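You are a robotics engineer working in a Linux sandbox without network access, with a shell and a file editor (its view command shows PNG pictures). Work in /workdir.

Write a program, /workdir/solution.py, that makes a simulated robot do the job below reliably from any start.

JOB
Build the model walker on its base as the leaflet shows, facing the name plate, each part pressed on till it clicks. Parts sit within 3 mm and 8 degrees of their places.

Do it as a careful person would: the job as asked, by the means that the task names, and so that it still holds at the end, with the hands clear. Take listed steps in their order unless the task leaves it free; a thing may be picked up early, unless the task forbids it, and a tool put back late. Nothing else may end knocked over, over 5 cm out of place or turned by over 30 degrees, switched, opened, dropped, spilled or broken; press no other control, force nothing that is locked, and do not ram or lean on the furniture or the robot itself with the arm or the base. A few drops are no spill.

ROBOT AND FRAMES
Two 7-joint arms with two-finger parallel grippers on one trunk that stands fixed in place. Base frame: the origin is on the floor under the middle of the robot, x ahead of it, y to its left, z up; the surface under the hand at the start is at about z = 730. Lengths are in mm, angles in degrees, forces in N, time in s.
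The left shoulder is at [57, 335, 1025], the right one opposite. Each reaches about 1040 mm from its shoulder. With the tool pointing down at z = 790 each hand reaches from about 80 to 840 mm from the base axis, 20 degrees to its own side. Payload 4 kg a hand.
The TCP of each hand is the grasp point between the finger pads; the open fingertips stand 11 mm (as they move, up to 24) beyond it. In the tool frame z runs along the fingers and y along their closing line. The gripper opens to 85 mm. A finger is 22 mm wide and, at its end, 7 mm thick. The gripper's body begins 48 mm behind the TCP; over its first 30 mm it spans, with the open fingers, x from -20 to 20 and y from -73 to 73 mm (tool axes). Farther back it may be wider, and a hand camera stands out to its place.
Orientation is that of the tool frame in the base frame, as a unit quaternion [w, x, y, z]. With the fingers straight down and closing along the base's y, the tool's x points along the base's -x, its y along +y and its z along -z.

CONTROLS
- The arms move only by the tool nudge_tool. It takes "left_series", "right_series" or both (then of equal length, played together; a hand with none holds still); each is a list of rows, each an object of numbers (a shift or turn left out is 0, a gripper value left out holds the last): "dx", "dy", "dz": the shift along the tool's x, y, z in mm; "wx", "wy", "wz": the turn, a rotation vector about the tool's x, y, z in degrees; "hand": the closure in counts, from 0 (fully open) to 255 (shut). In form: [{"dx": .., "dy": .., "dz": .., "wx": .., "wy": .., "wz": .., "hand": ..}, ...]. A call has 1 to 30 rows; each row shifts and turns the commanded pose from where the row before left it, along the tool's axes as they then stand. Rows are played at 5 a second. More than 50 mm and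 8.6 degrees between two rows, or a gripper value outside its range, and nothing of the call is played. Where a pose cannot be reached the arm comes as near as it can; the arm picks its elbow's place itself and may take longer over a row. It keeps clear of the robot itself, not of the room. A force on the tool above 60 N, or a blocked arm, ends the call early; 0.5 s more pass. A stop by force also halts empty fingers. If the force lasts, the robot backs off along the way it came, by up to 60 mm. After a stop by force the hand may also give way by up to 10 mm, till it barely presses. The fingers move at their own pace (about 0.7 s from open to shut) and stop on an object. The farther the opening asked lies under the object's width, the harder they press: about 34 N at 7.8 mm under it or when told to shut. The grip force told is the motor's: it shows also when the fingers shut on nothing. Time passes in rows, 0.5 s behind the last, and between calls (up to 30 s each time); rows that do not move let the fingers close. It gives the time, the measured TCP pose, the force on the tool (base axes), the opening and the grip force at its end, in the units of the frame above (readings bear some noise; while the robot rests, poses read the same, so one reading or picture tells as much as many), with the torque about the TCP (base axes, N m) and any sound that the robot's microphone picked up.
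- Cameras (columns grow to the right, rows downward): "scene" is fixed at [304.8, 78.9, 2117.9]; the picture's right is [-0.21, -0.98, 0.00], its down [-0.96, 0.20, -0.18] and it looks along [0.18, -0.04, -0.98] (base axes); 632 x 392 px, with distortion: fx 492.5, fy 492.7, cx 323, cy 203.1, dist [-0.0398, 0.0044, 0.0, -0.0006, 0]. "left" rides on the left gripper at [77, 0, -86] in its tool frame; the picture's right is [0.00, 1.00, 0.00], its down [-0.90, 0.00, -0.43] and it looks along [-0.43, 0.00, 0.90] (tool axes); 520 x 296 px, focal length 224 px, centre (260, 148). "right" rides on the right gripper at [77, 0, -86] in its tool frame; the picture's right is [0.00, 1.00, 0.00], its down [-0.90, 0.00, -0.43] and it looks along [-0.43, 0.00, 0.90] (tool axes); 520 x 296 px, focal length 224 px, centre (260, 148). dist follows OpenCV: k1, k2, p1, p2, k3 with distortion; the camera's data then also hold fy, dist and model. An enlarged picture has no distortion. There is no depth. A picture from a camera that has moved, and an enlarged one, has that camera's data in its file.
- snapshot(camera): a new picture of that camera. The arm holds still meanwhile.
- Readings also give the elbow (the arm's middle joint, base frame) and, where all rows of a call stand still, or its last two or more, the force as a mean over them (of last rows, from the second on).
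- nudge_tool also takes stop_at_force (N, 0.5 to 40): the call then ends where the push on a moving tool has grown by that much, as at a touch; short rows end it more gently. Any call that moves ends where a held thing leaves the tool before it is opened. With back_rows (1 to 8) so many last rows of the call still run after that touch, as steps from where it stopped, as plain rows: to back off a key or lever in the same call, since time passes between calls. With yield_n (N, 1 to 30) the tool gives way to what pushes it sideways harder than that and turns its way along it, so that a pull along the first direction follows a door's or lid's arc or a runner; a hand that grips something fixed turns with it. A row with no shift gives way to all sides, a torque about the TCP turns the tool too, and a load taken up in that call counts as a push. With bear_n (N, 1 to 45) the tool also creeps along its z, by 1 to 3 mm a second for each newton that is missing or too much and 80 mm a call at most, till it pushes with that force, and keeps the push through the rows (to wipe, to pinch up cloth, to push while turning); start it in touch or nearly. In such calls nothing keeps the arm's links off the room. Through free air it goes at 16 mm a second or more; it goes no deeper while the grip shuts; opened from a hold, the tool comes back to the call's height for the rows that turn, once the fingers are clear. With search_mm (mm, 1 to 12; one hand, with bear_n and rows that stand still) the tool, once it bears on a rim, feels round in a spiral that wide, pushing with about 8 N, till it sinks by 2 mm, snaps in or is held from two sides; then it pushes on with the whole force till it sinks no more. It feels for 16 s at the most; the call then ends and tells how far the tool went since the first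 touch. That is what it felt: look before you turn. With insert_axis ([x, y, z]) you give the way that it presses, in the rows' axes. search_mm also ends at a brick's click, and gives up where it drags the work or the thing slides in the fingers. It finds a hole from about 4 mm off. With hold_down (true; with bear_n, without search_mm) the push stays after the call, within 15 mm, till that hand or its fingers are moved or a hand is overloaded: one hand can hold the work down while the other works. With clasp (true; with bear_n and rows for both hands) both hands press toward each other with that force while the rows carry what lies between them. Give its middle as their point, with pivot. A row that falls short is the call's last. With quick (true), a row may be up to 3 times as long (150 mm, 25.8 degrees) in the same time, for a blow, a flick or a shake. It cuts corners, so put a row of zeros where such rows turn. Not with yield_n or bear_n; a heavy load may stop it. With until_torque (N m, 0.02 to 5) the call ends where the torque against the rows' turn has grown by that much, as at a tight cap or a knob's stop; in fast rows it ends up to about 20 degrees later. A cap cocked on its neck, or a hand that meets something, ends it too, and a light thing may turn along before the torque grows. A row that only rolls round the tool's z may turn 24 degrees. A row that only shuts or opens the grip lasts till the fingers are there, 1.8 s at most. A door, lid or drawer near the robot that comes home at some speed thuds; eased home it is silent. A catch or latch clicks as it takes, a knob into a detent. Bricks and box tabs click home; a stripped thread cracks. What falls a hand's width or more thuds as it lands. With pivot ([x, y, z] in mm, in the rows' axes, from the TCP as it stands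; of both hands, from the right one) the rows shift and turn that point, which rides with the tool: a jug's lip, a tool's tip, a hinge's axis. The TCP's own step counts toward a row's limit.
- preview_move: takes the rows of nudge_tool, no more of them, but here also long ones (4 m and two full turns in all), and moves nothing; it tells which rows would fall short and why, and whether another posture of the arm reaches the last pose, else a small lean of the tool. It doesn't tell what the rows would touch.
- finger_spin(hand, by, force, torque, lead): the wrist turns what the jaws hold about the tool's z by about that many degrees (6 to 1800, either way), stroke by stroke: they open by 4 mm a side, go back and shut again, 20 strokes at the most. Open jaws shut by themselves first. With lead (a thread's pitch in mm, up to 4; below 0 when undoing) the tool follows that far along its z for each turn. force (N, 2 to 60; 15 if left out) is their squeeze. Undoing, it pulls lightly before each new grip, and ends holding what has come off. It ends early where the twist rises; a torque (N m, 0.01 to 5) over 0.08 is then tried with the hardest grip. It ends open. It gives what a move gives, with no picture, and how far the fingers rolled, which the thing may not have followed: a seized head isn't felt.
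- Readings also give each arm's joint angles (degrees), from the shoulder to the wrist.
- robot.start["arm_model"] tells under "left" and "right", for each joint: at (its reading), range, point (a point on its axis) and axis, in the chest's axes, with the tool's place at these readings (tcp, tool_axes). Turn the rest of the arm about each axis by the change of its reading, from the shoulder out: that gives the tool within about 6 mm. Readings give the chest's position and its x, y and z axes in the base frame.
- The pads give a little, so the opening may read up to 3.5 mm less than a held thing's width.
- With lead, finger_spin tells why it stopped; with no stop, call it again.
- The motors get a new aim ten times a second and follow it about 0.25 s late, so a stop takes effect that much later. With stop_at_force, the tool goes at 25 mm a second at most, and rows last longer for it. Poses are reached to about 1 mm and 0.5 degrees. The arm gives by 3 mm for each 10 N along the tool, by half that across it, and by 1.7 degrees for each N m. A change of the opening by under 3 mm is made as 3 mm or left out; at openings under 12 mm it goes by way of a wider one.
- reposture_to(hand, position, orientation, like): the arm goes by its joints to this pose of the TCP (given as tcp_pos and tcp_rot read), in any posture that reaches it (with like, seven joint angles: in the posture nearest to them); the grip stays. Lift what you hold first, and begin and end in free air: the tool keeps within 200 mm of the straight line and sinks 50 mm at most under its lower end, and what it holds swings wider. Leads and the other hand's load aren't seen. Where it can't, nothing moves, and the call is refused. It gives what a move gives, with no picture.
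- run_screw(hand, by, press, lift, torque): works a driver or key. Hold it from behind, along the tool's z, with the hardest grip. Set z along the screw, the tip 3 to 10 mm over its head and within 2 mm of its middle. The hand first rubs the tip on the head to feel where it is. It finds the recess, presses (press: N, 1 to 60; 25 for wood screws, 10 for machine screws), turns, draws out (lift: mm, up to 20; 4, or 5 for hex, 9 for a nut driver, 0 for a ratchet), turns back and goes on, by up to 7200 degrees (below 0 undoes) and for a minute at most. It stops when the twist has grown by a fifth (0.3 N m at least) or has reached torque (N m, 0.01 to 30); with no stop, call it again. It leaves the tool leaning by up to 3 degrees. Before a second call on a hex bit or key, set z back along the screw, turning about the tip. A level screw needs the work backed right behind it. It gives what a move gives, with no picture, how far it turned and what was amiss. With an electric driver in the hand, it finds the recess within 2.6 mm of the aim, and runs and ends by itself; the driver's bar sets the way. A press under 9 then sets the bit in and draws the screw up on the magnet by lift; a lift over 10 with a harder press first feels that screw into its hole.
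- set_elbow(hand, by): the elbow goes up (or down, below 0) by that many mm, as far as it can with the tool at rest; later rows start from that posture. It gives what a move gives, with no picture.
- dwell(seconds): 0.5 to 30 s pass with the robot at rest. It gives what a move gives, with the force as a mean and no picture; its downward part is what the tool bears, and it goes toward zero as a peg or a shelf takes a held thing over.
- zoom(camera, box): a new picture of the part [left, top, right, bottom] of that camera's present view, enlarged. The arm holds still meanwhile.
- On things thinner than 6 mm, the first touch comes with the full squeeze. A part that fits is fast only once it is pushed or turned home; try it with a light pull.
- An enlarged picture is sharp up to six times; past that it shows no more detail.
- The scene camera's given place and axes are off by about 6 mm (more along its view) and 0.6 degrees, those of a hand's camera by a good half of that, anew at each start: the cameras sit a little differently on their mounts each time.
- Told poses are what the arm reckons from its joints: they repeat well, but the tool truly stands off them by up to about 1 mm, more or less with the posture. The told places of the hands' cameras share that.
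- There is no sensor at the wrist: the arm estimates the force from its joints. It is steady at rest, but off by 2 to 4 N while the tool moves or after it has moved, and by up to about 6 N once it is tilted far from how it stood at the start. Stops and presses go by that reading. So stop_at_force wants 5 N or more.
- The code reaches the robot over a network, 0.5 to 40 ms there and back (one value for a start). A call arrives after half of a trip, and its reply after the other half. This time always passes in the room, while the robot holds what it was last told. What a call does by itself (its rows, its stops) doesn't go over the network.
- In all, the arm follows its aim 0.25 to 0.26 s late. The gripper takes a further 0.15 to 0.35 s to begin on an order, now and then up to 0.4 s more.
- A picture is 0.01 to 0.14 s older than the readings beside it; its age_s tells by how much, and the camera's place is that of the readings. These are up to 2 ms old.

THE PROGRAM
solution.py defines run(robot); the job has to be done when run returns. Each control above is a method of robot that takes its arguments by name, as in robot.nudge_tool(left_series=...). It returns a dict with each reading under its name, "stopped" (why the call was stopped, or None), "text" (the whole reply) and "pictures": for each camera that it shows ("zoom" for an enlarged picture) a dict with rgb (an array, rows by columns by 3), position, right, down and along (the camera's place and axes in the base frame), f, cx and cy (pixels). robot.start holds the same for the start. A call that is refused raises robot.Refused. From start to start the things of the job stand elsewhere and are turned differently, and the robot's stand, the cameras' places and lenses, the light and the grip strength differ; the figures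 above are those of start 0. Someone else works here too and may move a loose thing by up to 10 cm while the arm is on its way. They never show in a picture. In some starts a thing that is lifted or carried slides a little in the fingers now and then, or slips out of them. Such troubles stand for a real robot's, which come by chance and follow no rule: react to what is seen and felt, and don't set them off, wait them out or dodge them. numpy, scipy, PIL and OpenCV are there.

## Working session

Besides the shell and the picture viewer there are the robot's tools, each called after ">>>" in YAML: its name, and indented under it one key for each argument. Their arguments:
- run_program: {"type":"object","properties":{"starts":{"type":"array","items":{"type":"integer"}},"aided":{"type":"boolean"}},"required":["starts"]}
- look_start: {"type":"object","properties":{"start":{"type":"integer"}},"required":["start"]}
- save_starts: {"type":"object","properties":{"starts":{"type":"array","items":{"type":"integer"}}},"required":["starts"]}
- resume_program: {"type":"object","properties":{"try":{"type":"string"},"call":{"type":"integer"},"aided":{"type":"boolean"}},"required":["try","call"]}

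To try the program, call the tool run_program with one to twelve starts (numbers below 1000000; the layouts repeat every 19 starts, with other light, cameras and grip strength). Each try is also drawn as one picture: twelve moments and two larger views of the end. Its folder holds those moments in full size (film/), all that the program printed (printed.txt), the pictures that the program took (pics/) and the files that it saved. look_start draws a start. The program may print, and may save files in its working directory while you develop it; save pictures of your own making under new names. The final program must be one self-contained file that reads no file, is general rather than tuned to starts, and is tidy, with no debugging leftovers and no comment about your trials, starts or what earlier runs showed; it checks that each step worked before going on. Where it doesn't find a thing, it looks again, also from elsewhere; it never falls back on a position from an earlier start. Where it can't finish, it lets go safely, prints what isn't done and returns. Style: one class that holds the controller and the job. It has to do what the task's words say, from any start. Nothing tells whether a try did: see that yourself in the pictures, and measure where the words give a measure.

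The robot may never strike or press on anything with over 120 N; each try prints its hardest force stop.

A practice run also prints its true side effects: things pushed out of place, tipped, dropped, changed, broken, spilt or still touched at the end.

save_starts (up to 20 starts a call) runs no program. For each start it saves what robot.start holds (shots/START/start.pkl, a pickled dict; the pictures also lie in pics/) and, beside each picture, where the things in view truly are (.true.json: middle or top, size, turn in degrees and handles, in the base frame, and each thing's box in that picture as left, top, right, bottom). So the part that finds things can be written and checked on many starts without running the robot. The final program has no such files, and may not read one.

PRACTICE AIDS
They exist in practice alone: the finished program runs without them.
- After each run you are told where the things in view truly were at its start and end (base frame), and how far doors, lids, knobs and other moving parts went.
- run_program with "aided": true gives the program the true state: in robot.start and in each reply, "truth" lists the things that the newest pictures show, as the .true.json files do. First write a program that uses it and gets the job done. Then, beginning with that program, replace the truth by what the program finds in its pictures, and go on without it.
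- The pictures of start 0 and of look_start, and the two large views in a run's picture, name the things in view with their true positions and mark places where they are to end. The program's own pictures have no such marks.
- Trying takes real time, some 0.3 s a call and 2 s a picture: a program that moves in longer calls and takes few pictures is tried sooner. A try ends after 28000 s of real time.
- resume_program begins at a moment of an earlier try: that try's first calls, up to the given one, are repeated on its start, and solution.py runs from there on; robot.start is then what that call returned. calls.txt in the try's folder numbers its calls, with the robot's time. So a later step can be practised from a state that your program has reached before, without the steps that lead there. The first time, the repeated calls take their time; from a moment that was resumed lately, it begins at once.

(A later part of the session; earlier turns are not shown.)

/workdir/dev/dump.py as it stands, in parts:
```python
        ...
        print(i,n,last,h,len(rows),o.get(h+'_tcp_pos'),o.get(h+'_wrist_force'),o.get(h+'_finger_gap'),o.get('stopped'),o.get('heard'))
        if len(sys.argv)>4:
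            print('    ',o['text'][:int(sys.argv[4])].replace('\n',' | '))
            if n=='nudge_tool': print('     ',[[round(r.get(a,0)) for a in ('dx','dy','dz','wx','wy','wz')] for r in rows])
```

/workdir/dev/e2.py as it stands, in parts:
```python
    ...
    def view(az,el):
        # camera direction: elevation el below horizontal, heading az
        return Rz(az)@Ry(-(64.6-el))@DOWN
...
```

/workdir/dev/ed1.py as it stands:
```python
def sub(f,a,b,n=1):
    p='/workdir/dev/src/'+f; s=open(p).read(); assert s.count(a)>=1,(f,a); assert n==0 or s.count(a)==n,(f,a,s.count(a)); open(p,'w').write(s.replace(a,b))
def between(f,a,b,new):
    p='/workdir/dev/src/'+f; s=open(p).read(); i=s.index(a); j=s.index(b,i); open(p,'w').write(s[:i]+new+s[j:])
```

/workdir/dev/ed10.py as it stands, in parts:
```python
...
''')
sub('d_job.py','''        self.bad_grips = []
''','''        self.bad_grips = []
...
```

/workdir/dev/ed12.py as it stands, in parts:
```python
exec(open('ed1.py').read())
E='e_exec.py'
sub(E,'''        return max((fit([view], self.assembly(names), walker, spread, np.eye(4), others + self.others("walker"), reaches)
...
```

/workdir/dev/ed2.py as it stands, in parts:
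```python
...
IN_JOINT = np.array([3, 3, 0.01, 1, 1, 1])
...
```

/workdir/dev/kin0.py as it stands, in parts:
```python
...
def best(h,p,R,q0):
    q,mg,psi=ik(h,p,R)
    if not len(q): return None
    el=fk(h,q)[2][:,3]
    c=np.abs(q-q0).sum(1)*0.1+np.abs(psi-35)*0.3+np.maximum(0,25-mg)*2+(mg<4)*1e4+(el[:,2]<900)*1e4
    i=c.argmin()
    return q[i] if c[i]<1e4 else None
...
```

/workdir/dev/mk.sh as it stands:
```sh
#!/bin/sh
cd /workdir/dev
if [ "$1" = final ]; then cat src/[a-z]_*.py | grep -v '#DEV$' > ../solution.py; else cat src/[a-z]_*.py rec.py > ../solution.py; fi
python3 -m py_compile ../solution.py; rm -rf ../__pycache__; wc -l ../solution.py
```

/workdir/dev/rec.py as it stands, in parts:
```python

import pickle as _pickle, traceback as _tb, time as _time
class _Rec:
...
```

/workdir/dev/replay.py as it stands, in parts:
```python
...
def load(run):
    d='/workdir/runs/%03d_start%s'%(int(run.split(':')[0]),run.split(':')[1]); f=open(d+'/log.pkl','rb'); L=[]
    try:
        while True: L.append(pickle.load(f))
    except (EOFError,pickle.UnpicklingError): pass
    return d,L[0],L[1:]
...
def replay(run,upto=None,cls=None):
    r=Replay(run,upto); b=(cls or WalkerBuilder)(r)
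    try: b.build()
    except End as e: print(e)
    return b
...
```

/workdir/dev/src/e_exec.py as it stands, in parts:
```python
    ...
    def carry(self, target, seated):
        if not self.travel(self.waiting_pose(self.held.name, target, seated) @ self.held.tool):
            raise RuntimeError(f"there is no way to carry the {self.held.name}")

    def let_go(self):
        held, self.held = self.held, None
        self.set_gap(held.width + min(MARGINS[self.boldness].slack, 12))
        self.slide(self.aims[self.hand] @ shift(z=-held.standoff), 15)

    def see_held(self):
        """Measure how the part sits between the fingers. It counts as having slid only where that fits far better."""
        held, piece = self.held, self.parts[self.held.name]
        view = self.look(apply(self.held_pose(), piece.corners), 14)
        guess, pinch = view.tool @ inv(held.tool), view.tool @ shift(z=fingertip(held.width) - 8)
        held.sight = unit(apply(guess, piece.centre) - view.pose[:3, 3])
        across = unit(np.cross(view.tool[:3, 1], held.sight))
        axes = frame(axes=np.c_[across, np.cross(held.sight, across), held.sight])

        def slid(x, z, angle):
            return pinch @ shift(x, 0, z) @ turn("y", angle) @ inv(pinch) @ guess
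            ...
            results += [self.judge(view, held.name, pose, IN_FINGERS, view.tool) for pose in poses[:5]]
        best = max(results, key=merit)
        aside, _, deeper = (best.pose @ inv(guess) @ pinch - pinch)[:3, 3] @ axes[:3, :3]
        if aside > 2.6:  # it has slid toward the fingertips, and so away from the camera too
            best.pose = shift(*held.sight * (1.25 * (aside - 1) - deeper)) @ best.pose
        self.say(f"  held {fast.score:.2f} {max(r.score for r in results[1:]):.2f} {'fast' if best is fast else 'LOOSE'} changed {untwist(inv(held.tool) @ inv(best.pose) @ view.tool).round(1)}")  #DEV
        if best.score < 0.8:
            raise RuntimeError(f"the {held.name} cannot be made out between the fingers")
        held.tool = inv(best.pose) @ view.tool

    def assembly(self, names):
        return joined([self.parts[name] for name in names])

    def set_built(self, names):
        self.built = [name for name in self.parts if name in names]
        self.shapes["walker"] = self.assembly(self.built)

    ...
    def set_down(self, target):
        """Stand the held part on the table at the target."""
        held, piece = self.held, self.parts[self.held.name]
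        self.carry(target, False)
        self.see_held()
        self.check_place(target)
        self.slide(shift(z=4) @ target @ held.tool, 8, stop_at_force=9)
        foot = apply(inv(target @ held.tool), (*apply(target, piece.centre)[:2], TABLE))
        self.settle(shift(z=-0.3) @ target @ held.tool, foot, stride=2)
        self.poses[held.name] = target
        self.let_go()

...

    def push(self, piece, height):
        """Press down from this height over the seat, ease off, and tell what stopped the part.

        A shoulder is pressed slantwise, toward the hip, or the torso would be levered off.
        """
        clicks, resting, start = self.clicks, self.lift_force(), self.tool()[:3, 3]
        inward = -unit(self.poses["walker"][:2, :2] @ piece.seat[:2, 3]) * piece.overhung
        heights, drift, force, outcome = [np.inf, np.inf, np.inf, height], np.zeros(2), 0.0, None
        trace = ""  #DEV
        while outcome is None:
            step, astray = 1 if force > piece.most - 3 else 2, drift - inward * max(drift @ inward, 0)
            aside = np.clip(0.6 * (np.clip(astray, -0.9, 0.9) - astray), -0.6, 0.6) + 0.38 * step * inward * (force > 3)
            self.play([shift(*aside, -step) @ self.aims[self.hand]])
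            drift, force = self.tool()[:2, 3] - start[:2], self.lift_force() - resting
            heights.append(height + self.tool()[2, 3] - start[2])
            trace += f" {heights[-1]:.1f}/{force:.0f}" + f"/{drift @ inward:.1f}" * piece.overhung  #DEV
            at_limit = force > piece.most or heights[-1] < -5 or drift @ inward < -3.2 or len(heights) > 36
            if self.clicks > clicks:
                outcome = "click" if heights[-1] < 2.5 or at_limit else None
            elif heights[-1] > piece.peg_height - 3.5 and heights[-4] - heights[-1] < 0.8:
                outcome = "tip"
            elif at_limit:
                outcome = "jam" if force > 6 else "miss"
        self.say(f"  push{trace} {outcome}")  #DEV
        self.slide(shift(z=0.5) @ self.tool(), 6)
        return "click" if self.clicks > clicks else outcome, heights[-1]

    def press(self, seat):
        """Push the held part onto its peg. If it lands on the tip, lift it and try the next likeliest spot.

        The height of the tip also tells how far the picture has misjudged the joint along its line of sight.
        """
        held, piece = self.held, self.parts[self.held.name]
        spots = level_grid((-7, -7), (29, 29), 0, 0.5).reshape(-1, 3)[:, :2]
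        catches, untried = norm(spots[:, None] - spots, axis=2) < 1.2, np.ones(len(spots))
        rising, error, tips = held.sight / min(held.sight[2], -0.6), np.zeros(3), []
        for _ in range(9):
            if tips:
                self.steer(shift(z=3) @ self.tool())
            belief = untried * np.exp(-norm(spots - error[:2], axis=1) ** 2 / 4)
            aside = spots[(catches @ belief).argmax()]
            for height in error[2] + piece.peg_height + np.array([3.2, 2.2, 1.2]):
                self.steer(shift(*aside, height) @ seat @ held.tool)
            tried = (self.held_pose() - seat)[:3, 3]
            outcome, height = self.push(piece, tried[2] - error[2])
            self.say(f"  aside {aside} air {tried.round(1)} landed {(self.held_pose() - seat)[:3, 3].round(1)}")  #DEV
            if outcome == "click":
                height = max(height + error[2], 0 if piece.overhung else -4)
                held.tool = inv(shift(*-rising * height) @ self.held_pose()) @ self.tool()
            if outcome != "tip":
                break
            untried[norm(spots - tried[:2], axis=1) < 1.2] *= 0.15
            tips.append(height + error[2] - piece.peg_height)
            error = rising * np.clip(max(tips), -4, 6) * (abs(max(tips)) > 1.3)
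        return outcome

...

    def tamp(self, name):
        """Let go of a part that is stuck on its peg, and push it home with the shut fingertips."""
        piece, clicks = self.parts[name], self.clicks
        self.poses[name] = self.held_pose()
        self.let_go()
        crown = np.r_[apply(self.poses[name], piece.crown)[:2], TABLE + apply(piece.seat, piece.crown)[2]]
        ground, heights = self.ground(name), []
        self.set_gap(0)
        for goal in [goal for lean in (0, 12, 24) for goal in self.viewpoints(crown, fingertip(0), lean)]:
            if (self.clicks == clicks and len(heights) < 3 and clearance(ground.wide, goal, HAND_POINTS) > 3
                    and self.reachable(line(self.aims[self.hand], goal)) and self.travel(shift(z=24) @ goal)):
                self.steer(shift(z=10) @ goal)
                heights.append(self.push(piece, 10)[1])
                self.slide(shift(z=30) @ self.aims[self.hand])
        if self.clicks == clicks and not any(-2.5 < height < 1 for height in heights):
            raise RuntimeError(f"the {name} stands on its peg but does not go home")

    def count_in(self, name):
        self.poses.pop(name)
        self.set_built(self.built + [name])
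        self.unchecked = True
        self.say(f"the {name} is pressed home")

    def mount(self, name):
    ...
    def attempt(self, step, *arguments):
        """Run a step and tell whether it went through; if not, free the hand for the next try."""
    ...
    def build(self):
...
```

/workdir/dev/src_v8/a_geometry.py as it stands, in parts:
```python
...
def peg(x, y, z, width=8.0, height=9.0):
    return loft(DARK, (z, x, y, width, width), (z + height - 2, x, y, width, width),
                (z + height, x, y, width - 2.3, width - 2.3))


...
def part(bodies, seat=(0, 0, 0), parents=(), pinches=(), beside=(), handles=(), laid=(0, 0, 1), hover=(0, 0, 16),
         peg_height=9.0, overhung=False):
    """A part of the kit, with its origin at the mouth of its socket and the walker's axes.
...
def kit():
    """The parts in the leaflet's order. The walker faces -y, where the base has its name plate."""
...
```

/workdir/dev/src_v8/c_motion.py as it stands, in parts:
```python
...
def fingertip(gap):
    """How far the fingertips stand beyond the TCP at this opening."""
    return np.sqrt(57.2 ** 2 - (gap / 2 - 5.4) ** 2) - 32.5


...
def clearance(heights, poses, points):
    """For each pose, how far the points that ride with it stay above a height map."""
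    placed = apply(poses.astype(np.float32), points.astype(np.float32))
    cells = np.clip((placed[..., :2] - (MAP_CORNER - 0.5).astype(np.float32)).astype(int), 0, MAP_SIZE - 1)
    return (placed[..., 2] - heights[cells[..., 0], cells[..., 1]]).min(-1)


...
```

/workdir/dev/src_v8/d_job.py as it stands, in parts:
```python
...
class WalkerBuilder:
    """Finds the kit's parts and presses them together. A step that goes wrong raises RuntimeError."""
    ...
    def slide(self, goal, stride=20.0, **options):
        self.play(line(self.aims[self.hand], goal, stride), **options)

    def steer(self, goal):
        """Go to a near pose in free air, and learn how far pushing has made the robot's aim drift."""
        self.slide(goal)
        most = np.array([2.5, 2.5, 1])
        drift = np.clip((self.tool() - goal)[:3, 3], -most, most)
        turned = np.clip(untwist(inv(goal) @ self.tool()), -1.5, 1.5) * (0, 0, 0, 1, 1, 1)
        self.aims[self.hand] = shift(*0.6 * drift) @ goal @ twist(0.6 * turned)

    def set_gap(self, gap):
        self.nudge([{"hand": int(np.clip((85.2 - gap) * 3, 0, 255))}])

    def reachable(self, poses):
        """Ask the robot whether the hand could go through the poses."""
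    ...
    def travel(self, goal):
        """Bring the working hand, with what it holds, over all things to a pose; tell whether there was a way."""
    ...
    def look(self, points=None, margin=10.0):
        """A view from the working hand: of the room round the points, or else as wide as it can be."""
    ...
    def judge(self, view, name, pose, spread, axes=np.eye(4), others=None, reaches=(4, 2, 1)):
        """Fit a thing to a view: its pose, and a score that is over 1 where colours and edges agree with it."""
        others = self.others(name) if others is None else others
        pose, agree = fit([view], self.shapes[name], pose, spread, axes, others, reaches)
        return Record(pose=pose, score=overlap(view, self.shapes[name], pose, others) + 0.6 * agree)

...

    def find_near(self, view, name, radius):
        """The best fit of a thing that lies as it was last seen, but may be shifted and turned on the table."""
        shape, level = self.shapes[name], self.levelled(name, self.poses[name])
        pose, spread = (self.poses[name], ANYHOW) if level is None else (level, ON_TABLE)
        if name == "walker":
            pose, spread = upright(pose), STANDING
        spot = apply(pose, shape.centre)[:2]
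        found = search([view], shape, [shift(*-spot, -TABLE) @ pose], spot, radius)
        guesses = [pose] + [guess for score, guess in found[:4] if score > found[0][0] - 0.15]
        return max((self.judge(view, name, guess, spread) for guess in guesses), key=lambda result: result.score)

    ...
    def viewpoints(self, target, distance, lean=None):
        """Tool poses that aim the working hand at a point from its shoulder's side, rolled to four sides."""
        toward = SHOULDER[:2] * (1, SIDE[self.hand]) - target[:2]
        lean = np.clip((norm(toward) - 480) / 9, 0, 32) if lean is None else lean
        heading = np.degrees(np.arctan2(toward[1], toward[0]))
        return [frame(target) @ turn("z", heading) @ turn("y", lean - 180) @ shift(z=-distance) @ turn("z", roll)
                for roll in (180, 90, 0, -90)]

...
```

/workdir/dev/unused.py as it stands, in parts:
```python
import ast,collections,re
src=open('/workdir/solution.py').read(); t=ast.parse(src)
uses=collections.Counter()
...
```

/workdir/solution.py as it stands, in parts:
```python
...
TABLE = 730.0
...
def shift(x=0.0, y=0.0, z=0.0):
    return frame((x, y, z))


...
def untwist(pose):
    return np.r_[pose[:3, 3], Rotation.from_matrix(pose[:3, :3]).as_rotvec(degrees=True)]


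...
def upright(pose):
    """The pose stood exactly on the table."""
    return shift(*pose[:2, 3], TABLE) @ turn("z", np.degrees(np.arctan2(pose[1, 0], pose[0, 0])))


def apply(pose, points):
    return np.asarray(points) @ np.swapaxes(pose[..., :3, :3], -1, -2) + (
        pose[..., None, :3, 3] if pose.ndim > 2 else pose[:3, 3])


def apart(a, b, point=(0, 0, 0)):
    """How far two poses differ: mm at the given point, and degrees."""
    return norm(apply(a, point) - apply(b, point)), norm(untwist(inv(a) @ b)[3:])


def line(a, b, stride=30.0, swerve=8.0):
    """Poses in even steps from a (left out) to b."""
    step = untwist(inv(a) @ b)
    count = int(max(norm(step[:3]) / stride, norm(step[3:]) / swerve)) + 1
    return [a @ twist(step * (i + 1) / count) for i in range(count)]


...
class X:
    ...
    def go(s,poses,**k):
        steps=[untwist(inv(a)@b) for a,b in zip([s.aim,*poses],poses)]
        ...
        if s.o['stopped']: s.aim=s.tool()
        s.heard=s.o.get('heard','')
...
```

```bash
cd /workdir/runs; grep -H LOOSE 02[0-9]_start*/say.txt | sed -E 's/\/say.txt: */ /; s/ +/ /g' | cut -c1-110 | awk '{print}' | tail -50; cat ../dev/replay.py | head -40
```

```text
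022_start32 122.3 s held 1.31 1.37 LOOSE changed [ 0.6 -0.5 -0.1 -0.4 -0.7 -0. ]
022_start32 184.0 s held 1.30 1.42 LOOSE changed [ 0.2 -0.6 -0.3 -0.8 0.8 -0.1]
022_start32 330.1 s held 1.27 1.50 LOOSE changed [-1.1 0.1 -0.4 0. 1.5 -0.3]
026_start34 130.7 s held 1.04 1.27 LOOSE changed [ 1.8 0.1 0.8 0.2 -3.3 -0.1]
026_start35 111.8 s held 1.36 1.46 LOOSE changed [-1.5 -0.3 -0.4 -0. 0.6 0.3]
026_start35 361.9 s held 1.39 1.47 LOOSE changed [-0.7 -0.3 -0.4 0.1 0.7 0.3]
026_start36 139.3 s held 1.30 1.45 LOOSE changed [-0.9 -0.4 -0.7 0.1 0.5 1.1]
026_start40 98.2 s held 1.25 1.42 LOOSE changed [-0.4 -0.3 -0.4 -0.1 1.5 -0.7]
026_start40 132.8 s held 1.21 1.34 LOOSE changed [-1.1 0.2 0.5 0.2 2. -0.1]
026_start40 341.5 s held 1.14 1.40 LOOSE changed [-0.5 -0.1 -0.3 -0.5 2.3 0.5]
026_start40 381.8 s held 1.30 1.40 LOOSE changed [-0.7 0.1 1.3 -0. 1.3 0.3]
027_start33 116.9 s held 1.32 1.44 LOOSE changed [-0.2 -0.3 0.7 0.3 0.6 0.3]
027_start33 238.7 s held 1.28 1.42 LOOSE changed [ 0.6 -0.3 0.2 0.7 -0.5 -0. ]
027_start39 122.3 s held 1.37 1.43 LOOSE changed [-0.4 0.4 -0.2 0.2 0.5 0.3]
027_start39 341.5 s held 1.29 1.53 LOOSE changed [ 1.8 -0. -0. -0.2 -5.7 -0.4]
027_start41 1037.2 s held 1.35 1.45 LOOSE changed [-0.1 0.6 0.9 1.7 1. -0.3]
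028_start42 99.8 s held 1.32 1.48 LOOSE changed [-1.1 0.1 -1. -0.4 0.9 -1. ]
028_start42 201.0 s held 1.33 1.40 LOOSE changed [-0.8 -0.1 -0.4 -0.5 0.7 0.9]
028_start42 233.0 s held 1.31 1.41 LOOSE changed [ 0.3 -0.2 -0.2 -0.3 -1. -0.1]
028_start42 442.5 s held 1.47 1.55 LOOSE changed [-0.1 -0.6 0.3 -0.2 0.7 -0.2]
028_start42 467.7 s held 0.69 1.28 LOOSE changed [ -7.1 -0.8 -12.3 -0.2 9. -0.9]
028_start42 568.1 s held 1.26 1.45 LOOSE changed [ 0.4 -0.1 -0.5 -0.1 -2.4 -0. ]
028_start43 212.0 s held 1.20 1.29 LOOSE changed [ 0.5 -0. -0.3 0.4 -0.9 0.3]
028_start43 427.6 s held 1.41 1.49 LOOSE changed [ 0.5 -0.6 0.3 -0.2 -1.2 0.2]
028_start44 105.6 s held 1.35 1.45 LOOSE changed [-0.1 -0.2 0.8 0.3 0.4 0.5]
028_start44 144.5 s held 1.26 1.35 LOOSE changed [ 0.1 -0.6 -0.6 -0.5 0.8 -0.3]
028_start44 197.8 s held 1.30 1.39 LOOSE changed [ 0.6 -0.1 -0.2 0.4 0.6 0.7]
028_start44 490.7 s held 1.31 1.51 LOOSE changed [ 1.1 0.7 0.4 0.2 -2.8 -0.1]
028_start44 540.4 s held 0.95 1.42 LOOSE changed [ 10.4 0.2 -3.8 -0.9 -27.6 0.9]
028_start44 598.6 s held 1.23 1.39 LOOSE changed [ 0.7 -0.4 -0.2 0.2 3.9 -0.9]
029_start1000 106.8 s held 1.05 1.26 LOOSE changed [ 1.6 0.6 0.7 0.4 -2. -0.1]
029_start1001 358.5 s held 1.30 1.49 LOOSE changed [-0.4 -0.8 0.4 -0.7 1.9 -0.7]
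029_start1002 121.2 s held 1.23 1.43 LOOSE changed [ 0. -0. 1.1 0.6 0.6 1.3]
029_start1002 141.6 s held 1.12 1.35 LOOSE changed [-0.8 -0.3 1.8 0.2 4.3 0.2]
029_start1002 213.3 s held 1.31 1.40 LOOSE changed [-0.1 -0.4 -0.2 0.1 -0.3 0.1]
029_start1002 258.8 s held 1.27 1.46 LOOSE changed [-2. 0. -0.7 -0.1 5.8 0. ]
029_start1002 424.4 s held 1.31 1.41 LOOSE changed [ 1.5 -0.4 0.2 -0.1 -2.7 -0.3]
029_start1002 466.4 s held 0.91 1.24 LOOSE changed [-3.7 -1.6 -3.9 -2.4 12.7 1.2]
029_start1002 580.2 s held 1.11 1.41 LOOSE changed [-5.4 -0.7 1.3 -0.5 15.4 0.1]
029_start1003 376.9 s held 1.18 1.35 LOOSE changed [-1.3 0.4 -0.9 -0. 2.6 0.9]
029_start1003 439.1 s held 0.94 1.20 LOOSE changed [ 2.8 1.3 0.9 1.4 -11.9 -1. ]
029_start1004 104.6 s held 1.32 1.47 LOOSE changed [ 1.2 0.5 0.4 -0.2 -1.3 -0.3]
029_start1004 363.3 s held 1.42 1.50 LOOSE changed [0.1 0.6 0.3 0.2 0.9 0.1]
029_start1004 454.6 s held 1.21 1.43 LOOSE changed [ 0.8 -0. 0.6 0.2 -3.4 -0.3]
029_start1005 439.2 s held 1.31 1.37 LOOSE changed [-0.2 0. -0.3 -0.3 1. 0.5]
029_start1007 143.0 s held 1.32 1.40 LOOSE changed [-0.7 -0. 0.5 -0.6 0.5 -0.2]
029_start1007 359.2 s held 1.23 1.34 LOOSE changed [-1.3 0.1 0.2 0.2 1.7 0.2]
029_start1008 98.7 s held 1.36 1.43 LOOSE changed [-0.2 -0.2 -0.1 -0.1 0.1 1.4]
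029_start1008 431.9 s held 1.28 1.36 LOOSE changed [-0.2 0.1 -0.3 0. 1.3 0.5]
029_start1009 90.4 s held 1.26 1.35 LOOSE changed [-0.9 -0.7 0.1 0.4 0.4 0.4]
exec(open('/workdir/dev/common.py').read())
class Refused(Exception): pass
class End(BaseException): pass
def load(run):
    d='/workdir/runs/%03d_start%s'%(int(run.split(':')[0]),run.split(':')[1]); f=open(d+'/log.pkl','rb'); L=[]
    try:
        while True: L.append(pickle.load(f))
    except (EOFError,pickle.UnpicklingError): pass
    return d,L[0],L[1:]
class Replay:
    Refused=Refused
    def __init__(s,run,upto=None): s.dir,s.start,s.log=load(run); s.i=0; s.upto=upto or len(s.log)
    def __getattr__(s,n):
        def call(**k):
            if s.i>=s.upto: raise End('end')
            m,kk,o=s.log[s.i]
            if m!=n: raise End(f'diverged at {s.i}: {n} vs {m}')
            s.i+=1
            if isinstance(o,str): raise Refused(o)
            return o
        return call
def replay(run,upto=None,cls=None):
    r=Replay(run,upto); b=(cls or WalkerBuilder)(r)
    try: b.build()
    except End as e: print(e)
    return b
if __name__=='__main__' and len(sys.argv)>1 and sys.argv[0].endswith('replay.py'): replay(sys.argv[1])
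```

```bash
cd /workdir/dev; cat t32.py; cat t33.py | head -40; cat common.py
```

```text
exec(open('/workdir/dev/replay.py').read())
class B(WalkerBuilder):
    def say(s,t): pass
    def plan(s,name):
        pickle.dump({k:v for k,v in vars(s).items() if k!='robot'},open(f'state_{sys.argv[1][4:]}.pkl','wb')); raise End('saved')
b=replay(sys.argv[1],cls=B)
for n,p in b.poses.items(): print(n,apply(p,b.shapes[n].centre).round(),p[2,:3].round(2),np.degrees(np.arctan2(p[1,0],p[0,0])).round())
g=b.ground(None); im=np.clip((g.close-730)*3,0,255).astype('u1')[::-1,::-1][100:800,200:1200]
cv2.imwrite(f'g_{sys.argv[1][4:]}.png',im[::2,::2])
exec(open('/workdir/dev/common.py').read())
class B(WalkerBuilder):
    def __init__(s,f): vars(s).update(pickle.load(open(f,'rb')))
    def rehearse(s,name,move,joints,start,ground,crowded):
        r=super().rehearse(name,move,joints,start,ground,crowded); s.n+=1
        chain,grip=s.chains[move.hand],move.grip; grasp,release=move.source@grip.tool,move.target@grip.tool
        approach,retreat=[p@shift(z=-grip.standoff) for p in (grasp,release)]
        c1=clearance(ground.close,np.array(line(grasp,approach,6)),grip.fingers).min(); c2=clearance(ground.close,np.array(line(release,retreat,6)),grip.fingers).min()
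        w=len(list(s.ways(chain,joints,start,approach,crowded,bulk_of(grip.fingers))))
        if s.n<9 and joints is READY: print('   ',r,move.hand,grasp[:3,3].round(),grasp[:3,2].round(2),release[:3,3].round(),release[:3,2].round(2),round(c1,1),round(c2,1),w)
        return r
    @staticmethod
    def place_costs(pose,grips,ground,seated):
        c=WalkerBuilder.place_costs(pose,grips,ground,seated); LOG.append(np.isfinite(c).sum(1)); return c
b=B(sys.argv[1]); name='bent leg'
for b.bold,any_rest in ((False,False),(False,True),(True,False),(True,True)):
    LOG=[]; b.n=0; t=time.time(); m=b.cheapest_moves(name,any_rest); print(b.bold,any_rest,m and len(m),'rehearsals',b.n,'source',LOG[0],'seat',LOG[-1],'places',len(LOG),round(time.time()-t,1))
import time,pickle,glob,json,sys,os
exec(''.join(open(f).read() for f in sorted(glob.glob('/workdir/dev/src/[a-z]_*.py'))))
np.set_printoptions(precision=2,suppress=True,linewidth=170)
TN=dict(zip(['model base','bent model leg','straight model leg','model hip block','model torso','claw arm','lamp arm','model head'],['base','bent leg','straight leg','hip','torso','claw arm','lamp arm','head']))
def truthposes(things,K):
    out={}
    for t in things:
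        if t['name'] in TN:
            n=TN[t['name']]; T=turn('z',t['yaw']+(180 if t['tilt']>90 else 0))@turn('y',-t['tilt']); V=np.vstack([b.corners for b in K[n].bodies])
            T[:3,3]=np.array(t['centre'])-T[:3,:3]@((V.min(0)+V.max(0))/2); out[n]=T
    return out
def overlay(rgb,view,items,scale=1):
    im=cv2.resize((255*(rgb[...,::-1]/255.)**.75).astype('u1'),None,fx=scale,fy=scale,interpolation=cv2.INTER_CUBIC)
    for i,(sh,T) in enumerate(items):
        e=visible_edges(view,sh,T,[x for j,x in enumerate(items) if j!=i])
        for p in project(view,apply(T,e.points)): cv2.circle(im,tuple((((p+.5)*scale-.5)*16).astype(int)),10,[(0,255,0),(255,255,0),(255,0,255)][i%3],-1,cv2.LINE_AA,4)
    return im
def tiles(T,out,c=3):
    h,w=max(t.shape[0] for t in T),max(t.shape[1] for t in T); T=[np.pad(t,((0,h-t.shape[0]),(0,w-t.shape[1]),(0,0))) for t in T]
    while len(T)%c: T.append(T[0]*0)
    cv2.imwrite(out,np.vstack([np.hstack(T[i:i+c]) for i in range(0,len(T),c)]))
```

```bash
cd /workdir/dev; cp -r src src_v9; cat > ed13.py <<'EOF'
exec(open('ed1.py').read())
E='e_exec.py'; D='d_job.py'
sub(D,'''    def find_near(self, view, name, radius):
        """The best fit of a thing that lies as it was last seen, but may be shifted and turned on the table."""
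''','''    def perch(self, name):
        """The pose of a part that stands on its peg and is not pressed down."""
        piece = self.parts[name]
        return shift(z=piece.peg_height - 3.5) @ self.poses["walker"] @ piece.seat

    def find_near(self, view, name, radius):
        """The best fit of a thing that lies as it was last seen, but may be shifted and turned on the table."""
''')
sub(D,'''            pose, spread = upright(pose), STANDING
''','''            pose, spread = upright(pose), STANDING
        elif max(apart(pose, self.perch(name))) < 15:
            return self.judge(view, name, self.perch(name), IN_JOINT, reaches=(7, 4, 2, 1))
''')
sub(E,'''    def see_held(self):
        """Measure how the part sits between the fingers. It counts as having slid only where that fits far better."""
''','''    def see_held(self, most_swing=180):
        """Measure how the part sits between the fingers. It counts as having slid only where that fits far better.

        A part that has swung far is measured too roughly to go straight onto a peg.
        """
''')
sub(E,'''        held.tool = inv(best.pose) @ view.tool

''','''        held.tool = inv(best.pose) @ view.tool
        if apart(held.planned, held.tool)[1] > most_swing:
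            raise RuntimeError(f"the {held.name} has swung round in the fingers")

''')
sub(E,'''            self.see_held()
            self.carry(seat, True)
''','''            self.see_held(most_swing=8)
            self.carry(seat, True)
''')
sub(E,'''            self.see_held()
            self.slide(seat @ piece.hover @ held.tool, 5)
''','''            self.see_held(most_swing=8)
            self.slide(seat @ piece.hover @ held.tool, 5)
''')
between(E,"    def tamp(self, name):","    def count_in(",'''    def tamp(self, name):
        """Let go of a part that is stuck on its peg, so that it rights itself, and push it home with shut fingers."""
        piece, clicks = self.parts[name], self.clicks
        self.poses[name] = self.perch(name)
        self.let_go()
        result = self.find_near(self.look(apply(self.poses[name], piece.corners), 14), name, 0)
        self.say(f"  perched {result.score:.2f} {untwist(inv(self.poses[name]) @ result.pose).round(1)}")  #DEV
        if result.score > LIKELY:
            self.poses[name] = result.pose
        crown = np.r_[apply(self.poses[name], piece.crown)[:2], TABLE + apply(piece.seat, piece.crown)[2]]
        ground, heights = self.ground(name), []
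        self.set_gap(0)
        for tool in [tool for lean in (0, 12, 24) for tool in self.viewpoints(crown, fingertip(0), lean)]:
            goal = tool @ shift(*np.clip(100 * tool[2, :2], (-8, -4), (8, 4)))  # a leaning tip pushes with its low edge
            if (self.clicks == clicks and len(heights) < 2 and clearance(ground.wide, goal, HAND_POINTS) > 3
                    and self.reachable(line(self.aims[self.hand], goal)) and self.travel(shift(z=24) @ goal)):
                self.steer(shift(z=10) @ goal)
                heights.append(self.push(piece, 10)[1])
                self.slide(shift(z=30) @ self.aims[self.hand])
        if self.clicks == clicks and not any(-2.5 < height < 1 for height in heights):
            raise RuntimeError(f"the {name} stands on its peg but does not go home")

''')
EOF
python3 ed13.py
cat > mkstate.py <<'EOF'
# usage: mkstate.py RUN:START CALL out.pkl  (replays with that run's own solution.py)
import sys,pickle,os
run,call,out=sys.argv[1],int(sys.argv[2]),os.path.abspath(sys.argv[3])
d='/workdir/runs/%03d_start%s'%(int(run.split(':')[0]),run.split(':')[1])
src=open(d+'/solution.py').read().split('import pickle as _pickle')[0]
exec(src)
rp=open('/workdir/dev/replay.py').read().split('\n',1)[1].split("if __name__")[0]; exec(rp)
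class B(WalkerBuilder):
    def say(s,t): s.last=t
b=replay(run,call,B); print(b.robot.i,b.last,b.built,b.held and b.held.name)
pickle.dump({k:v for k,v in vars(b).items() if k not in('robot','last')},open(out,'wb'))
EOF
time OMP_NUM_THREADS=1 python3 mkstate.py 029:1002 553 st1002.pkl; ls -la st1002.pkl; grep -B3 -A6 "439.1 s" ../runs/029_start1003/say.txt | cut -c1-140
```

```text
 430.3 s    sight 1.45 moved [3.7 2.5]
 431.5 s    sight 1.41 moved [0.5 0.7]
 436.0 s    gap 22.1 of 22, force 29.6 off [-0.  -0.3 -0.5 -0.1 -0.2 -0.1]
 439.1 s    held 0.94 1.20 LOOSE changed [  2.8   1.3   0.9   1.4 -11.9  -1. ]
 446.0 s  lamp arm: left 15>15 w22
 456.5 s    sight 1.38 moved [4.4 3.2]
 457.7 s    sight 1.38 moved [0.5 0.5]
 461.9 s    gap 22.1 of 22, force 29.9 off [-0.2 -0.3  0.5  0.2  0.2 -0.2]
 466.9 s    walker 1.39 changed [ 0.2 -0.2 -0.  -0.  -0.  -0.1]
 466.9 s    play 0.82 [-0.2  0.1  0.6] turned [ 0.9 -0.5 -0.5]Traceback (most recent call last):
  File "/workdir/dev/mkstate.py", line 10, in <module>
    b=replay(run,call,B); print(b.robot.i,b.last,b.built,b.held and b.held.name)
  File "<string>", line 22, in replay
  File "<string>", line 11, in __init__
  File "<string>", line 4, in load
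AttributeError: 'function' object has no attribute 'split'

real	0m2.456s
user	0m1.097s
sys	0m0.254s
ls: cannot access 'st1002.pkl': No such file or directory
```

```bash
cd /workdir/dev; sed -i 's/^run,call,out=/RUN,call,out=/; s/run\.split/RUN.split/g; s/replay(run,call/replay(RUN,call/' mkstate.py; time OMP_NUM_THREADS=1 python3 mkstate.py 029:1002 553 st1002.pkl; ls -la st1002.pkl
cat > mkres.sh <<'EOF'
#!/bin/sh
# usage: mkres.sh state.pkl < body of go(b)
cd /workdir/dev; ./mk.sh >/dev/null
{ echo; echo "import base64 as _b64, zlib as _z"; python3 - "$1" <<'PY'
import sys,pickle,base64,zlib,numpy as np
s=pickle.load(open(sys.argv[1],'rb'))
for k in('parts','shapes'): s.pop(k)
print("_STATE=%r"%base64.b64encode(zlib.compress(pickle.dumps(s))).decode())
PY
cat <<'PY'
def _resume(robot):
    b=WalkerBuilder.__new__(WalkerBuilder); vars(b).update(_pickle.loads(_z.decompress(_b64.b64decode(_STATE))))
    b.robot=robot; b.parts=kit(); b.shapes=dict(b.parts); b.set_built(b.built); b.prepare=lambda:None
    go(b)
_run=_resume
PY
cat; } >> ../solution.py; ls -la ../solution.py
EOF
chmod +x mkres.sh
```

```text
Traceback (most recent call last):
  File "/workdir/dev/mkstate.py", line 10, in <module>
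    b=replay(RUN,call,B); print(b.robot.i,b.last,b.built,b.held and b.held.name)
  File "<string>", line 23, in replay
  File "<string>", line 1817, in build
AttributeError: 'B' object has no attribute 'devcheck'

real	0m48.042s
user	0m43.443s
sys	0m0.780s
ls: cannot access 'st1002.pkl': No such file or directory
```

```bash
cd /workdir/dev; sed -i 's/^    def say(s,t): s.last=t/    def say(s,t): s.last=t\n    def devcheck(s): pass/' mkstate.py; time OMP_NUM_THREADS=1 python3 mkstate.py 029:1002 553 st1002.pkl; ls -la st1002.pkl
./mkres.sh st1002.pkl <<'EOF'
def go(b):
    def step():
        b.tamp('head'); b.count_in('head')
    b.attempt(step)
    trued=[]
    for _ in range(8):
        if b.unchecked: b.attempt(b.review,trued)
    b.build()
EOF
```

```text
end
553   no click, off [0.6 0.8 3.7] ['base', 'bent leg', 'straight leg', 'hip', 'torso', 'claw arm', 'lamp arm'] None
-rw-r--r-- 1 agent agent 29948749 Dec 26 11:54 st1002.pkl
-rw-r--r-- 1 agent agent 2348228 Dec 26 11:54 ../solution.py
real	2m9.987s
user	2m5.140s
sys	0m0.754s
```

```bash
cd /workdir/dev; python3 - <<'EOF'
s=open('mkstate.py').read()
s=s.replace("b=replay(RUN","""if len(sys.argv)>4:
    def stop(s,*a,**k):
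        if s.robot.i>=call: raise End('stopped')
        return getattr(WalkerBuilder,sys.argv[4])(s,*a,**k)
    setattr(B,sys.argv[4],stop)
b=replay(RUN""")
open('mkstate.py','w').write(s)
EOF
OMP_NUM_THREADS=1 python3 mkstate.py 029:1002 553 st1002.pkl tamp
./mkres.sh st1002.pkl <<'EOF'
def go(b):
    def step():
        b.tamp('head'); b.count_in('head')
    b.attempt(step)
    trued=[]
    for _ in range(8):
        if b.unchecked: b.attempt(b.review,trued)
    b.build()
EOF
```

```text
stopped
553   no click, off [0.6 0.8 3.7] ['base', 'bent leg', 'straight leg', 'hip', 'torso', 'claw arm', 'lamp arm'] head
-rw-r--r-- 1 agent agent 2348364 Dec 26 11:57 ../solution.py
```

>>> resume_program:
  try: "029_start1002"
  call: 553
  aided: true

```text
start 1002: the program ran to its end; ended at 676 s after 49 calls; force stops 0; side effects: none; picture: runs/032_start1002/film.png
truly, at the start (base frame, mm): model base middle [727.0, -17.0, 741.0], turned 45.0 degrees; bent model leg middle [545.0, 272.0, 740.0], turned -105.0 degrees; straight model leg middle [738.0, 191.0, 740.0], turned -103.0 degrees; model hip block middle [452.0, 16.0, 742.0], turned -92.0 degrees; model torso middle [626.0, 127.0, 755.0], turned -153.0 degrees; claw arm middle [553.0, -18.0, 745.0], turned 21.0 degrees; lamp arm middle [463.0, 264.0, 742.0], turned -70.0 degrees; model head middle [637.0, 229.0, 740.0], turned -121.0 degrees; blue patch lead middle [504.0, 386.0, 733.0]; blue plug middle [596.0, 365.0, 736.0], turned -90.0 degrees; black piano key middle [527.0, -246.0, 744.0], turned -93.0 degrees; blue plug middle [596.0, 407.0, 736.0], turned -90.0 degrees; yellow patch lead middle [504.0, 478.0, 733.0]; a piano key middle [509.0, -298.0, 738.0], turned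 -92.0 degrees; yellow plug middle [596.0, 457.0, 736.0], turned -90.0 degrees; yellow plug middle [596.0, 499.0, 736.0], turned -90.0 degrees
truly, at the end (base frame, mm): model base middle [729.0, -17.0, 741.0], turned 44.0 degrees; bent model leg middle [723.0, -41.0, 783.0], turned 43.0 degrees; straight model leg middle [737.0, 4.0, 784.0], turned 45.0 degrees; model hip block middle [731.0, -19.0, 827.0], turned 43.0 degrees; model torso middle [728.0, -16.0, 856.0], turned 46.0 degrees; claw arm middle [711.0, -57.0, 843.0], turned 46.0 degrees; lamp arm middle [767.0, 4.0, 843.0], turned 43.0 degrees; model head middle [731.0, -18.0, 882.0], turned 46.0 degrees; f piano key middle [509.0, -454.0, 738.0], turned -92.0 degrees; low c piano key middle [509.0, -506.0, 738.0], turned -87.0 degrees; yellow patch lead middle [504.0, 478.0, 733.0]; high c piano key middle [509.0, -402.0, 738.0], turned -87.0 degrees; blue patch lead middle [504.0, 386.0, 733.0]; white patch lead middle [505.0, 571.0, 733.0]; d piano key middle [509.0, -350.0, 738.0], turned -89.0 degrees; yellow plug middle [596.0, 457.0, 736.0], turned -90.0 degrees
 676.4 s  the walker is built
 bent 0.0,-0.1,-0.6/-1/0 stra -0.7,-0.7,0.4/1/1 hip 0.0,-1.0,0.5/-1/1 tors -0.0,-0.8,0.5/2/1 claw 1.3,-1.6,0.2/2/1 lamp -0.1,0.8,0.2/-1/1 head 0.7,-1.1,-0.5/2/1
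```

```bash
cd /workdir/runs; cut -c1-200 032_start1002/say.txt | head -60
```

```text
 630.9 s    perched 1.44 [ 0.5 -2.4  0.1  0.1 -0.1  1.6]
 643.0 s    push 7.6/0 6.5/1 6.4/3 6.3/5 6.2/7 tip
 655.6 s    push 6.7/-1 5.8/-1 4.9/1 4.8/4 4.6/6 4.3/8 4.1/9 3.7/11 -0.7/10 click
 657.5 s  the head is pressed home
 657.5 s    footing 0.72 plate 65 changed [-0.  -1.8  0.9]
 657.5 s      head 0.77 [ 0.1 -1.1  0.   0.9 -1.8  0.8] misfit 1.5
 657.5 s      lamp arm 0.61 [-2.   1.3  1.  -2.6 -1.8 -0.9] misfit 3.1
 657.5 s      claw arm 0.71 [ 0.2 -1.4  0.3  0.9  0.6  1.9] misfit 1.7
 661.3 s    footing 0.83 plate 0 changed [ 0.   0.4 -0. ]
 661.3 s      head 0.62 [ 0.6 -1.3  0.  -1.7 -0.7  1.2] misfit 1.1
 661.3 s      lamp arm 0.57 [ 0.8 -0.6  0.2 -0.4 -0.7 -1.8] misfit 1.4
 661.3 s      claw arm 0.76 [ 0.5 -1.4  0.   0.3  0.1  1.3] misfit 1.7
 665.0 s    footing 0.87 plate 0 changed [ 0.3 -0.  -0. ]
 665.0 s      head 0.61 [-0.2 -0.1  0.   2.4  0.3  0.5] misfit 1.0
 665.0 s      lamp arm 0.68 [ 0.6 -0.4  0.   0.8 -0.2 -2.6] misfit 1.1
 665.0 s      claw arm 0.71 [ 0.3 -1.2  0.1  1.   0.1  1.5] misfit 1.5
 668.5 s    footing 0.78 plate 63 changed [ 0.5  0.5 -0.6]
 668.5 s      head 0.77 [ 0.2 -1.5  0.1 -0.2 -0.5  2. ] misfit 1.4
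 668.5 s      lamp arm 0.72 [ 0.4 -0.3  0.4  0.8 -0.9 -1. ] misfit 0.6
 668.5 s      claw arm 0.84 [ 0.  -2.  -0.3  1.  -0.4  2.2] misfit 2.3
 672.3 s    footing 0.84 plate 0 changed [-0.5  0.4  0. ]
 672.3 s      head 0.68 [ 1.1 -0.9 -0.1  0.4  0.3  1.3] misfit 1.6
 672.3 s      lamp arm 0.76 [ 0.8 -0.   0.4  0.3 -0.9 -1.1] misfit 1.0
 672.3 s      claw arm 0.77 [ 0.5 -2.1 -0.2  0.3 -0.1  1.4] misfit 2.4
 676.4 s  the walker is built
ERR bent 0.0,-0.1,-0.6/-1/0 stra -0.7,-0.7,0.4/1/1 hip 0.0,-1.0,0.5/-1/1 tors -0.0,-0.8,0.5/2/1 claw 1.3,-1.6,0.2/2/1 lamp -0.1,0.8,0.2/-1/1 head 0.7,-1.1,-0.5/2/1
```

```bash
cd /workdir/dev; cat > ed14.py <<'EOF'
exec(open('ed1.py').read())
E='e_exec.py'
sub(E,'''    def push(self, piece, height):
        """Press down from this height over the seat, ease off, and tell what stopped the part.

        A shoulder is pressed slantwise, toward the hip, or the torso would be levered off.
''','''    def push(self, piece, height, tip=np.inf):
        """Press down from this height over the seat, ease off, and tell what stopped the part.

        A halt above the tip height means that it has missed its peg. A shoulder is pressed slantwise, toward
        the hip, or the torso would be levered off.
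''')
sub(E,"heights[-1] > piece.peg_height - 3.5 and heights[-4]","heights[-1] > tip and heights[-4]")
sub(E,"self.push(piece, tried[2] - error[2])","self.push(piece, tried[2] - error[2], piece.peg_height - 3.5)")
EOF
python3 ed14.py
./mkres.sh st1002.pkl <<'EOF'
def go(b):
    b.poses['head']=b.perch('head'); b.let_go()
    b.build()
EOF
```

```text
-rw-r--r-- 1 agent agent 2348334 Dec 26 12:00 ../solution.py
```

>>> resume_program:
  try: "029_start1002"
  call: 553
  aided: true

```text
start 1002: the program ran to its end; ended at 722 s after 77 calls; force stops 0; side effects: none; picture: runs/033_start1002/film.png
truly, at the start (base frame, mm): model base middle [727.0, -17.0, 741.0], turned 45.0 degrees; bent model leg middle [545.0, 272.0, 740.0], turned -105.0 degrees; straight model leg middle [738.0, 191.0, 740.0], turned -103.0 degrees; model hip block middle [452.0, 16.0, 742.0], turned -92.0 degrees; model torso middle [626.0, 127.0, 755.0], turned -153.0 degrees; claw arm middle [553.0, -18.0, 745.0], turned 21.0 degrees; lamp arm middle [463.0, 264.0, 742.0], turned -70.0 degrees; model head middle [637.0, 229.0, 740.0], turned -121.0 degrees; blue patch lead middle [504.0, 386.0, 733.0]; blue plug middle [596.0, 365.0, 736.0], turned -90.0 degrees; black piano key middle [527.0, -246.0, 744.0], turned -93.0 degrees; blue plug middle [596.0, 407.0, 736.0], turned -90.0 degrees; yellow patch lead middle [504.0, 478.0, 733.0]; a piano key middle [509.0, -298.0, 738.0], turned -92.0 degrees; yellow plug middle [596.0, 457.0, 736.0], turned -90.0 degrees; yellow plug middle [596.0, 499.0, 736.0], turned -90.0 degrees
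truly, at the end (base frame, mm): model base middle [729.0, -17.0, 741.0], turned 44.0 degrees; bent model leg middle [723.0, -41.0, 784.0], turned 43.0 degrees; straight model leg middle [737.0, 5.0, 783.0], turned 46.0 degrees; model hip block middle [730.0, -18.0, 826.0], turned 44.0 degrees; model torso middle [727.0, -15.0, 855.0], turned 45.0 degrees; claw arm middle [710.0, -57.0, 843.0], turned 46.0 degrees; lamp arm middle [767.0, 4.0, 843.0], turned 42.0 degrees; model head middle [730.0, -17.0, 883.0], turned 44.0 degrees; f piano key middle [509.0, -454.0, 738.0], turned -92.0 degrees; low c piano key middle [509.0, -506.0, 738.0], turned -87.0 degrees; yellow patch lead middle [504.0, 478.0, 733.0]; high c piano key middle [509.0, -402.0, 738.0], turned -87.0 degrees; blue patch lead middle [504.0, 386.0, 733.0]; white patch lead middle [505.0, 571.0, 733.0]; d piano key middle [509.0, -350.0, 738.0], turned -89.0 degrees; yellow plug middle [596.0, 457.0, 736.0], turned -90.0 degrees
 685.6 s  truing up the head
 722.2 s  the walker is built
 bent 0.0,-0.1,0.4/-1/0 stra 0.0,0.1,-0.6/2/0 hip 0.0,0.4,-0.5/0/0 tors -0.0,0.6,-0.5/1/0 claw 0.6,-0.9,0.2/2/0 lamp -0.1,0.8,0.2/-2/0 head 0.7,0.3,0.5/0/0
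```

```bash
cd /workdir/runs; cut -c1-200 033_start1002/say.txt | grep -v -E "footing|square" | head -40
```

```text
 631.0 s  head: left 30>30 w26
 635.6 s    sight 1.45 moved [2.3 1.7]
 636.6 s    sight 1.49 moved [0.1 0.5]
 640.2 s    gap 26.0 of 26, force 37.5 off [ 0.  -0.4  0.7 -0.1  0.2  0.3]
 641.9 s    walker 1.34 changed [ 0.5 -2.  -0.   0.   0.   1.6]
 641.9 s    play 0.78 [ 0.1 -0.1  0.3] turned [ 1.3 -0.3  0.3]
 641.9 s    held 1.39 1.41 fast changed [ 0.2 -0.3  0.1  0.  -0.  -0. ]
 645.0 s    held 1.42 1.44 fast changed [ 0. -0.  0.  0. -0. -0.]
 656.7 s    push 8.1/2 7.3/4 6.8/5 6.6/7 6.1/8 5.0/10 4.5/12 4.1/14 0.7/11 click
 657.6 s    aside [0. 0.] air [-0.8  0.4  9.5] landed [-0.  -0.4  0.6]
 657.6 s  the head is pressed home
 668.8 s      head 0.83 [ 0.5 -0.2  0.1 -0.2  0.3 -0.1] misfit 0.6
 668.8 s      lamp arm 0.67 [ 0.6  1.1  0.4 -0.  -0.6 -0.8] misfit 1.2
 668.8 s      claw arm 0.86 [ 0.3 -1.5 -0.1  0.2 -0.2  3. ] misfit 2.2
 674.3 s      head 0.61 [ 0.7  0.1 -0.  -1.7  0.1 -0. ] misfit 1.0
 674.3 s      lamp arm 0.56 [ 0.8  1.   0.2 -2.1 -0.6 -0.9] misfit 1.7
 674.3 s      claw arm 0.76 [ 0.7 -1.1  0.1 -0.6  0.1  2.8] misfit 2.2
 678.0 s      head 0.60 [ 0.   0.7 -0.  -0.2  1.  -0.6] misfit 0.9
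 678.0 s      lamp arm 0.66 [ 0.8  1.4 -0.2 -0.1  0.3 -1.3] misfit 1.6
 678.0 s      claw arm 0.72 [ 0.5 -1.   0.1  0.1  0.3  3. ] misfit 1.8
 681.8 s      head 0.78 [ 0.5 -0.   0.1 -0.8 -0.6 -0.2] misfit 0.4
 681.8 s      lamp arm 0.70 [ 0.5  1.2  0.2  0.  -0.6 -0.6] misfit 1.3
 681.8 s      claw arm 0.84 [ 0.2 -1.2 -0.2  0.2 -0.2  2.9] misfit 1.9
 685.6 s      head 0.73 [ 1.2 -0.1 -0.1 -1.4  0.9 -0.3] misfit 1.6
 685.6 s      lamp arm 0.79 [ 0.9  1.3  0.2 -0.3 -0.6 -0.9] misfit 1.6
 685.6 s      claw arm 0.75 [ 0.7 -1.5 -0.1 -0.4 -0.   2.4] misfit 2.4
 685.6 s  truing up the head
 698.2 s    gap 26.0 of 26, force 37.2 off [-0.5 -0.3  0.2 -0.1 -0.4  0.2]
 708.2 s      head 0.82 [ 0.3 -0.1  0.   0.6 -0.3  0. ] misfit 0.4
 708.2 s      lamp arm 0.71 [ 0.4  0.5  0.4  0.3 -0.6 -2. ] misfit 0.8
 708.2 s      claw arm 0.85 [ 0.2 -0.8 -0.2  0.4 -0.3  1.8] misfit 1.1
 713.7 s      head 0.61 [ 0.4  0.4 -0.  -1.3 -0.   0.1] misfit 1.0
 713.7 s      lamp arm 0.55 [ 0.8  0.6  0.1 -1.5 -0.5 -1.9] misfit 1.2
 713.7 s      claw arm 0.73 [ 0.6 -0.3 -0.  -0.2  0.1  1.3] misfit 0.9
 717.4 s      head 0.60 [-0.1  0.9 -0.   0.7  0.7 -0.3] misfit 0.8
 717.4 s      lamp arm 0.66 [ 0.6  0.9 -0.1  0.1  0.2 -2.4] misfit 1.1
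 717.4 s      claw arm 0.73 [ 0.3 -0.2  0.1  0.3  0.2  1.8] misfit 0.7
 717.4 s    TRUE bent 0.0,-0.1,0.4/-1/0 stra 0.0,0.1,-0.6/2/0 hip 0.0,0.4,-0.5/0/0 tors -0.0,0.6,-0.5/1/0 claw 0.6,-0.9,0.2/2/0 lamp -0.1,0.8,0.2/-2/0 head 0.7,0.3,0.5/0/0
 722.2 s  the walker is built
ERR bent 0.0,-0.1,0.4/-1/0 stra 0.0,0.1,-0.6/2/0 hip 0.0,0.4,-0.5/0/0 tors -0.0,0.6,-0.5/1/0 claw 0.6,-0.9,0.2/2/0 lamp -0.1,0.8,0.2/-2/0 head 0.7,0.3,0.5/0/0
```

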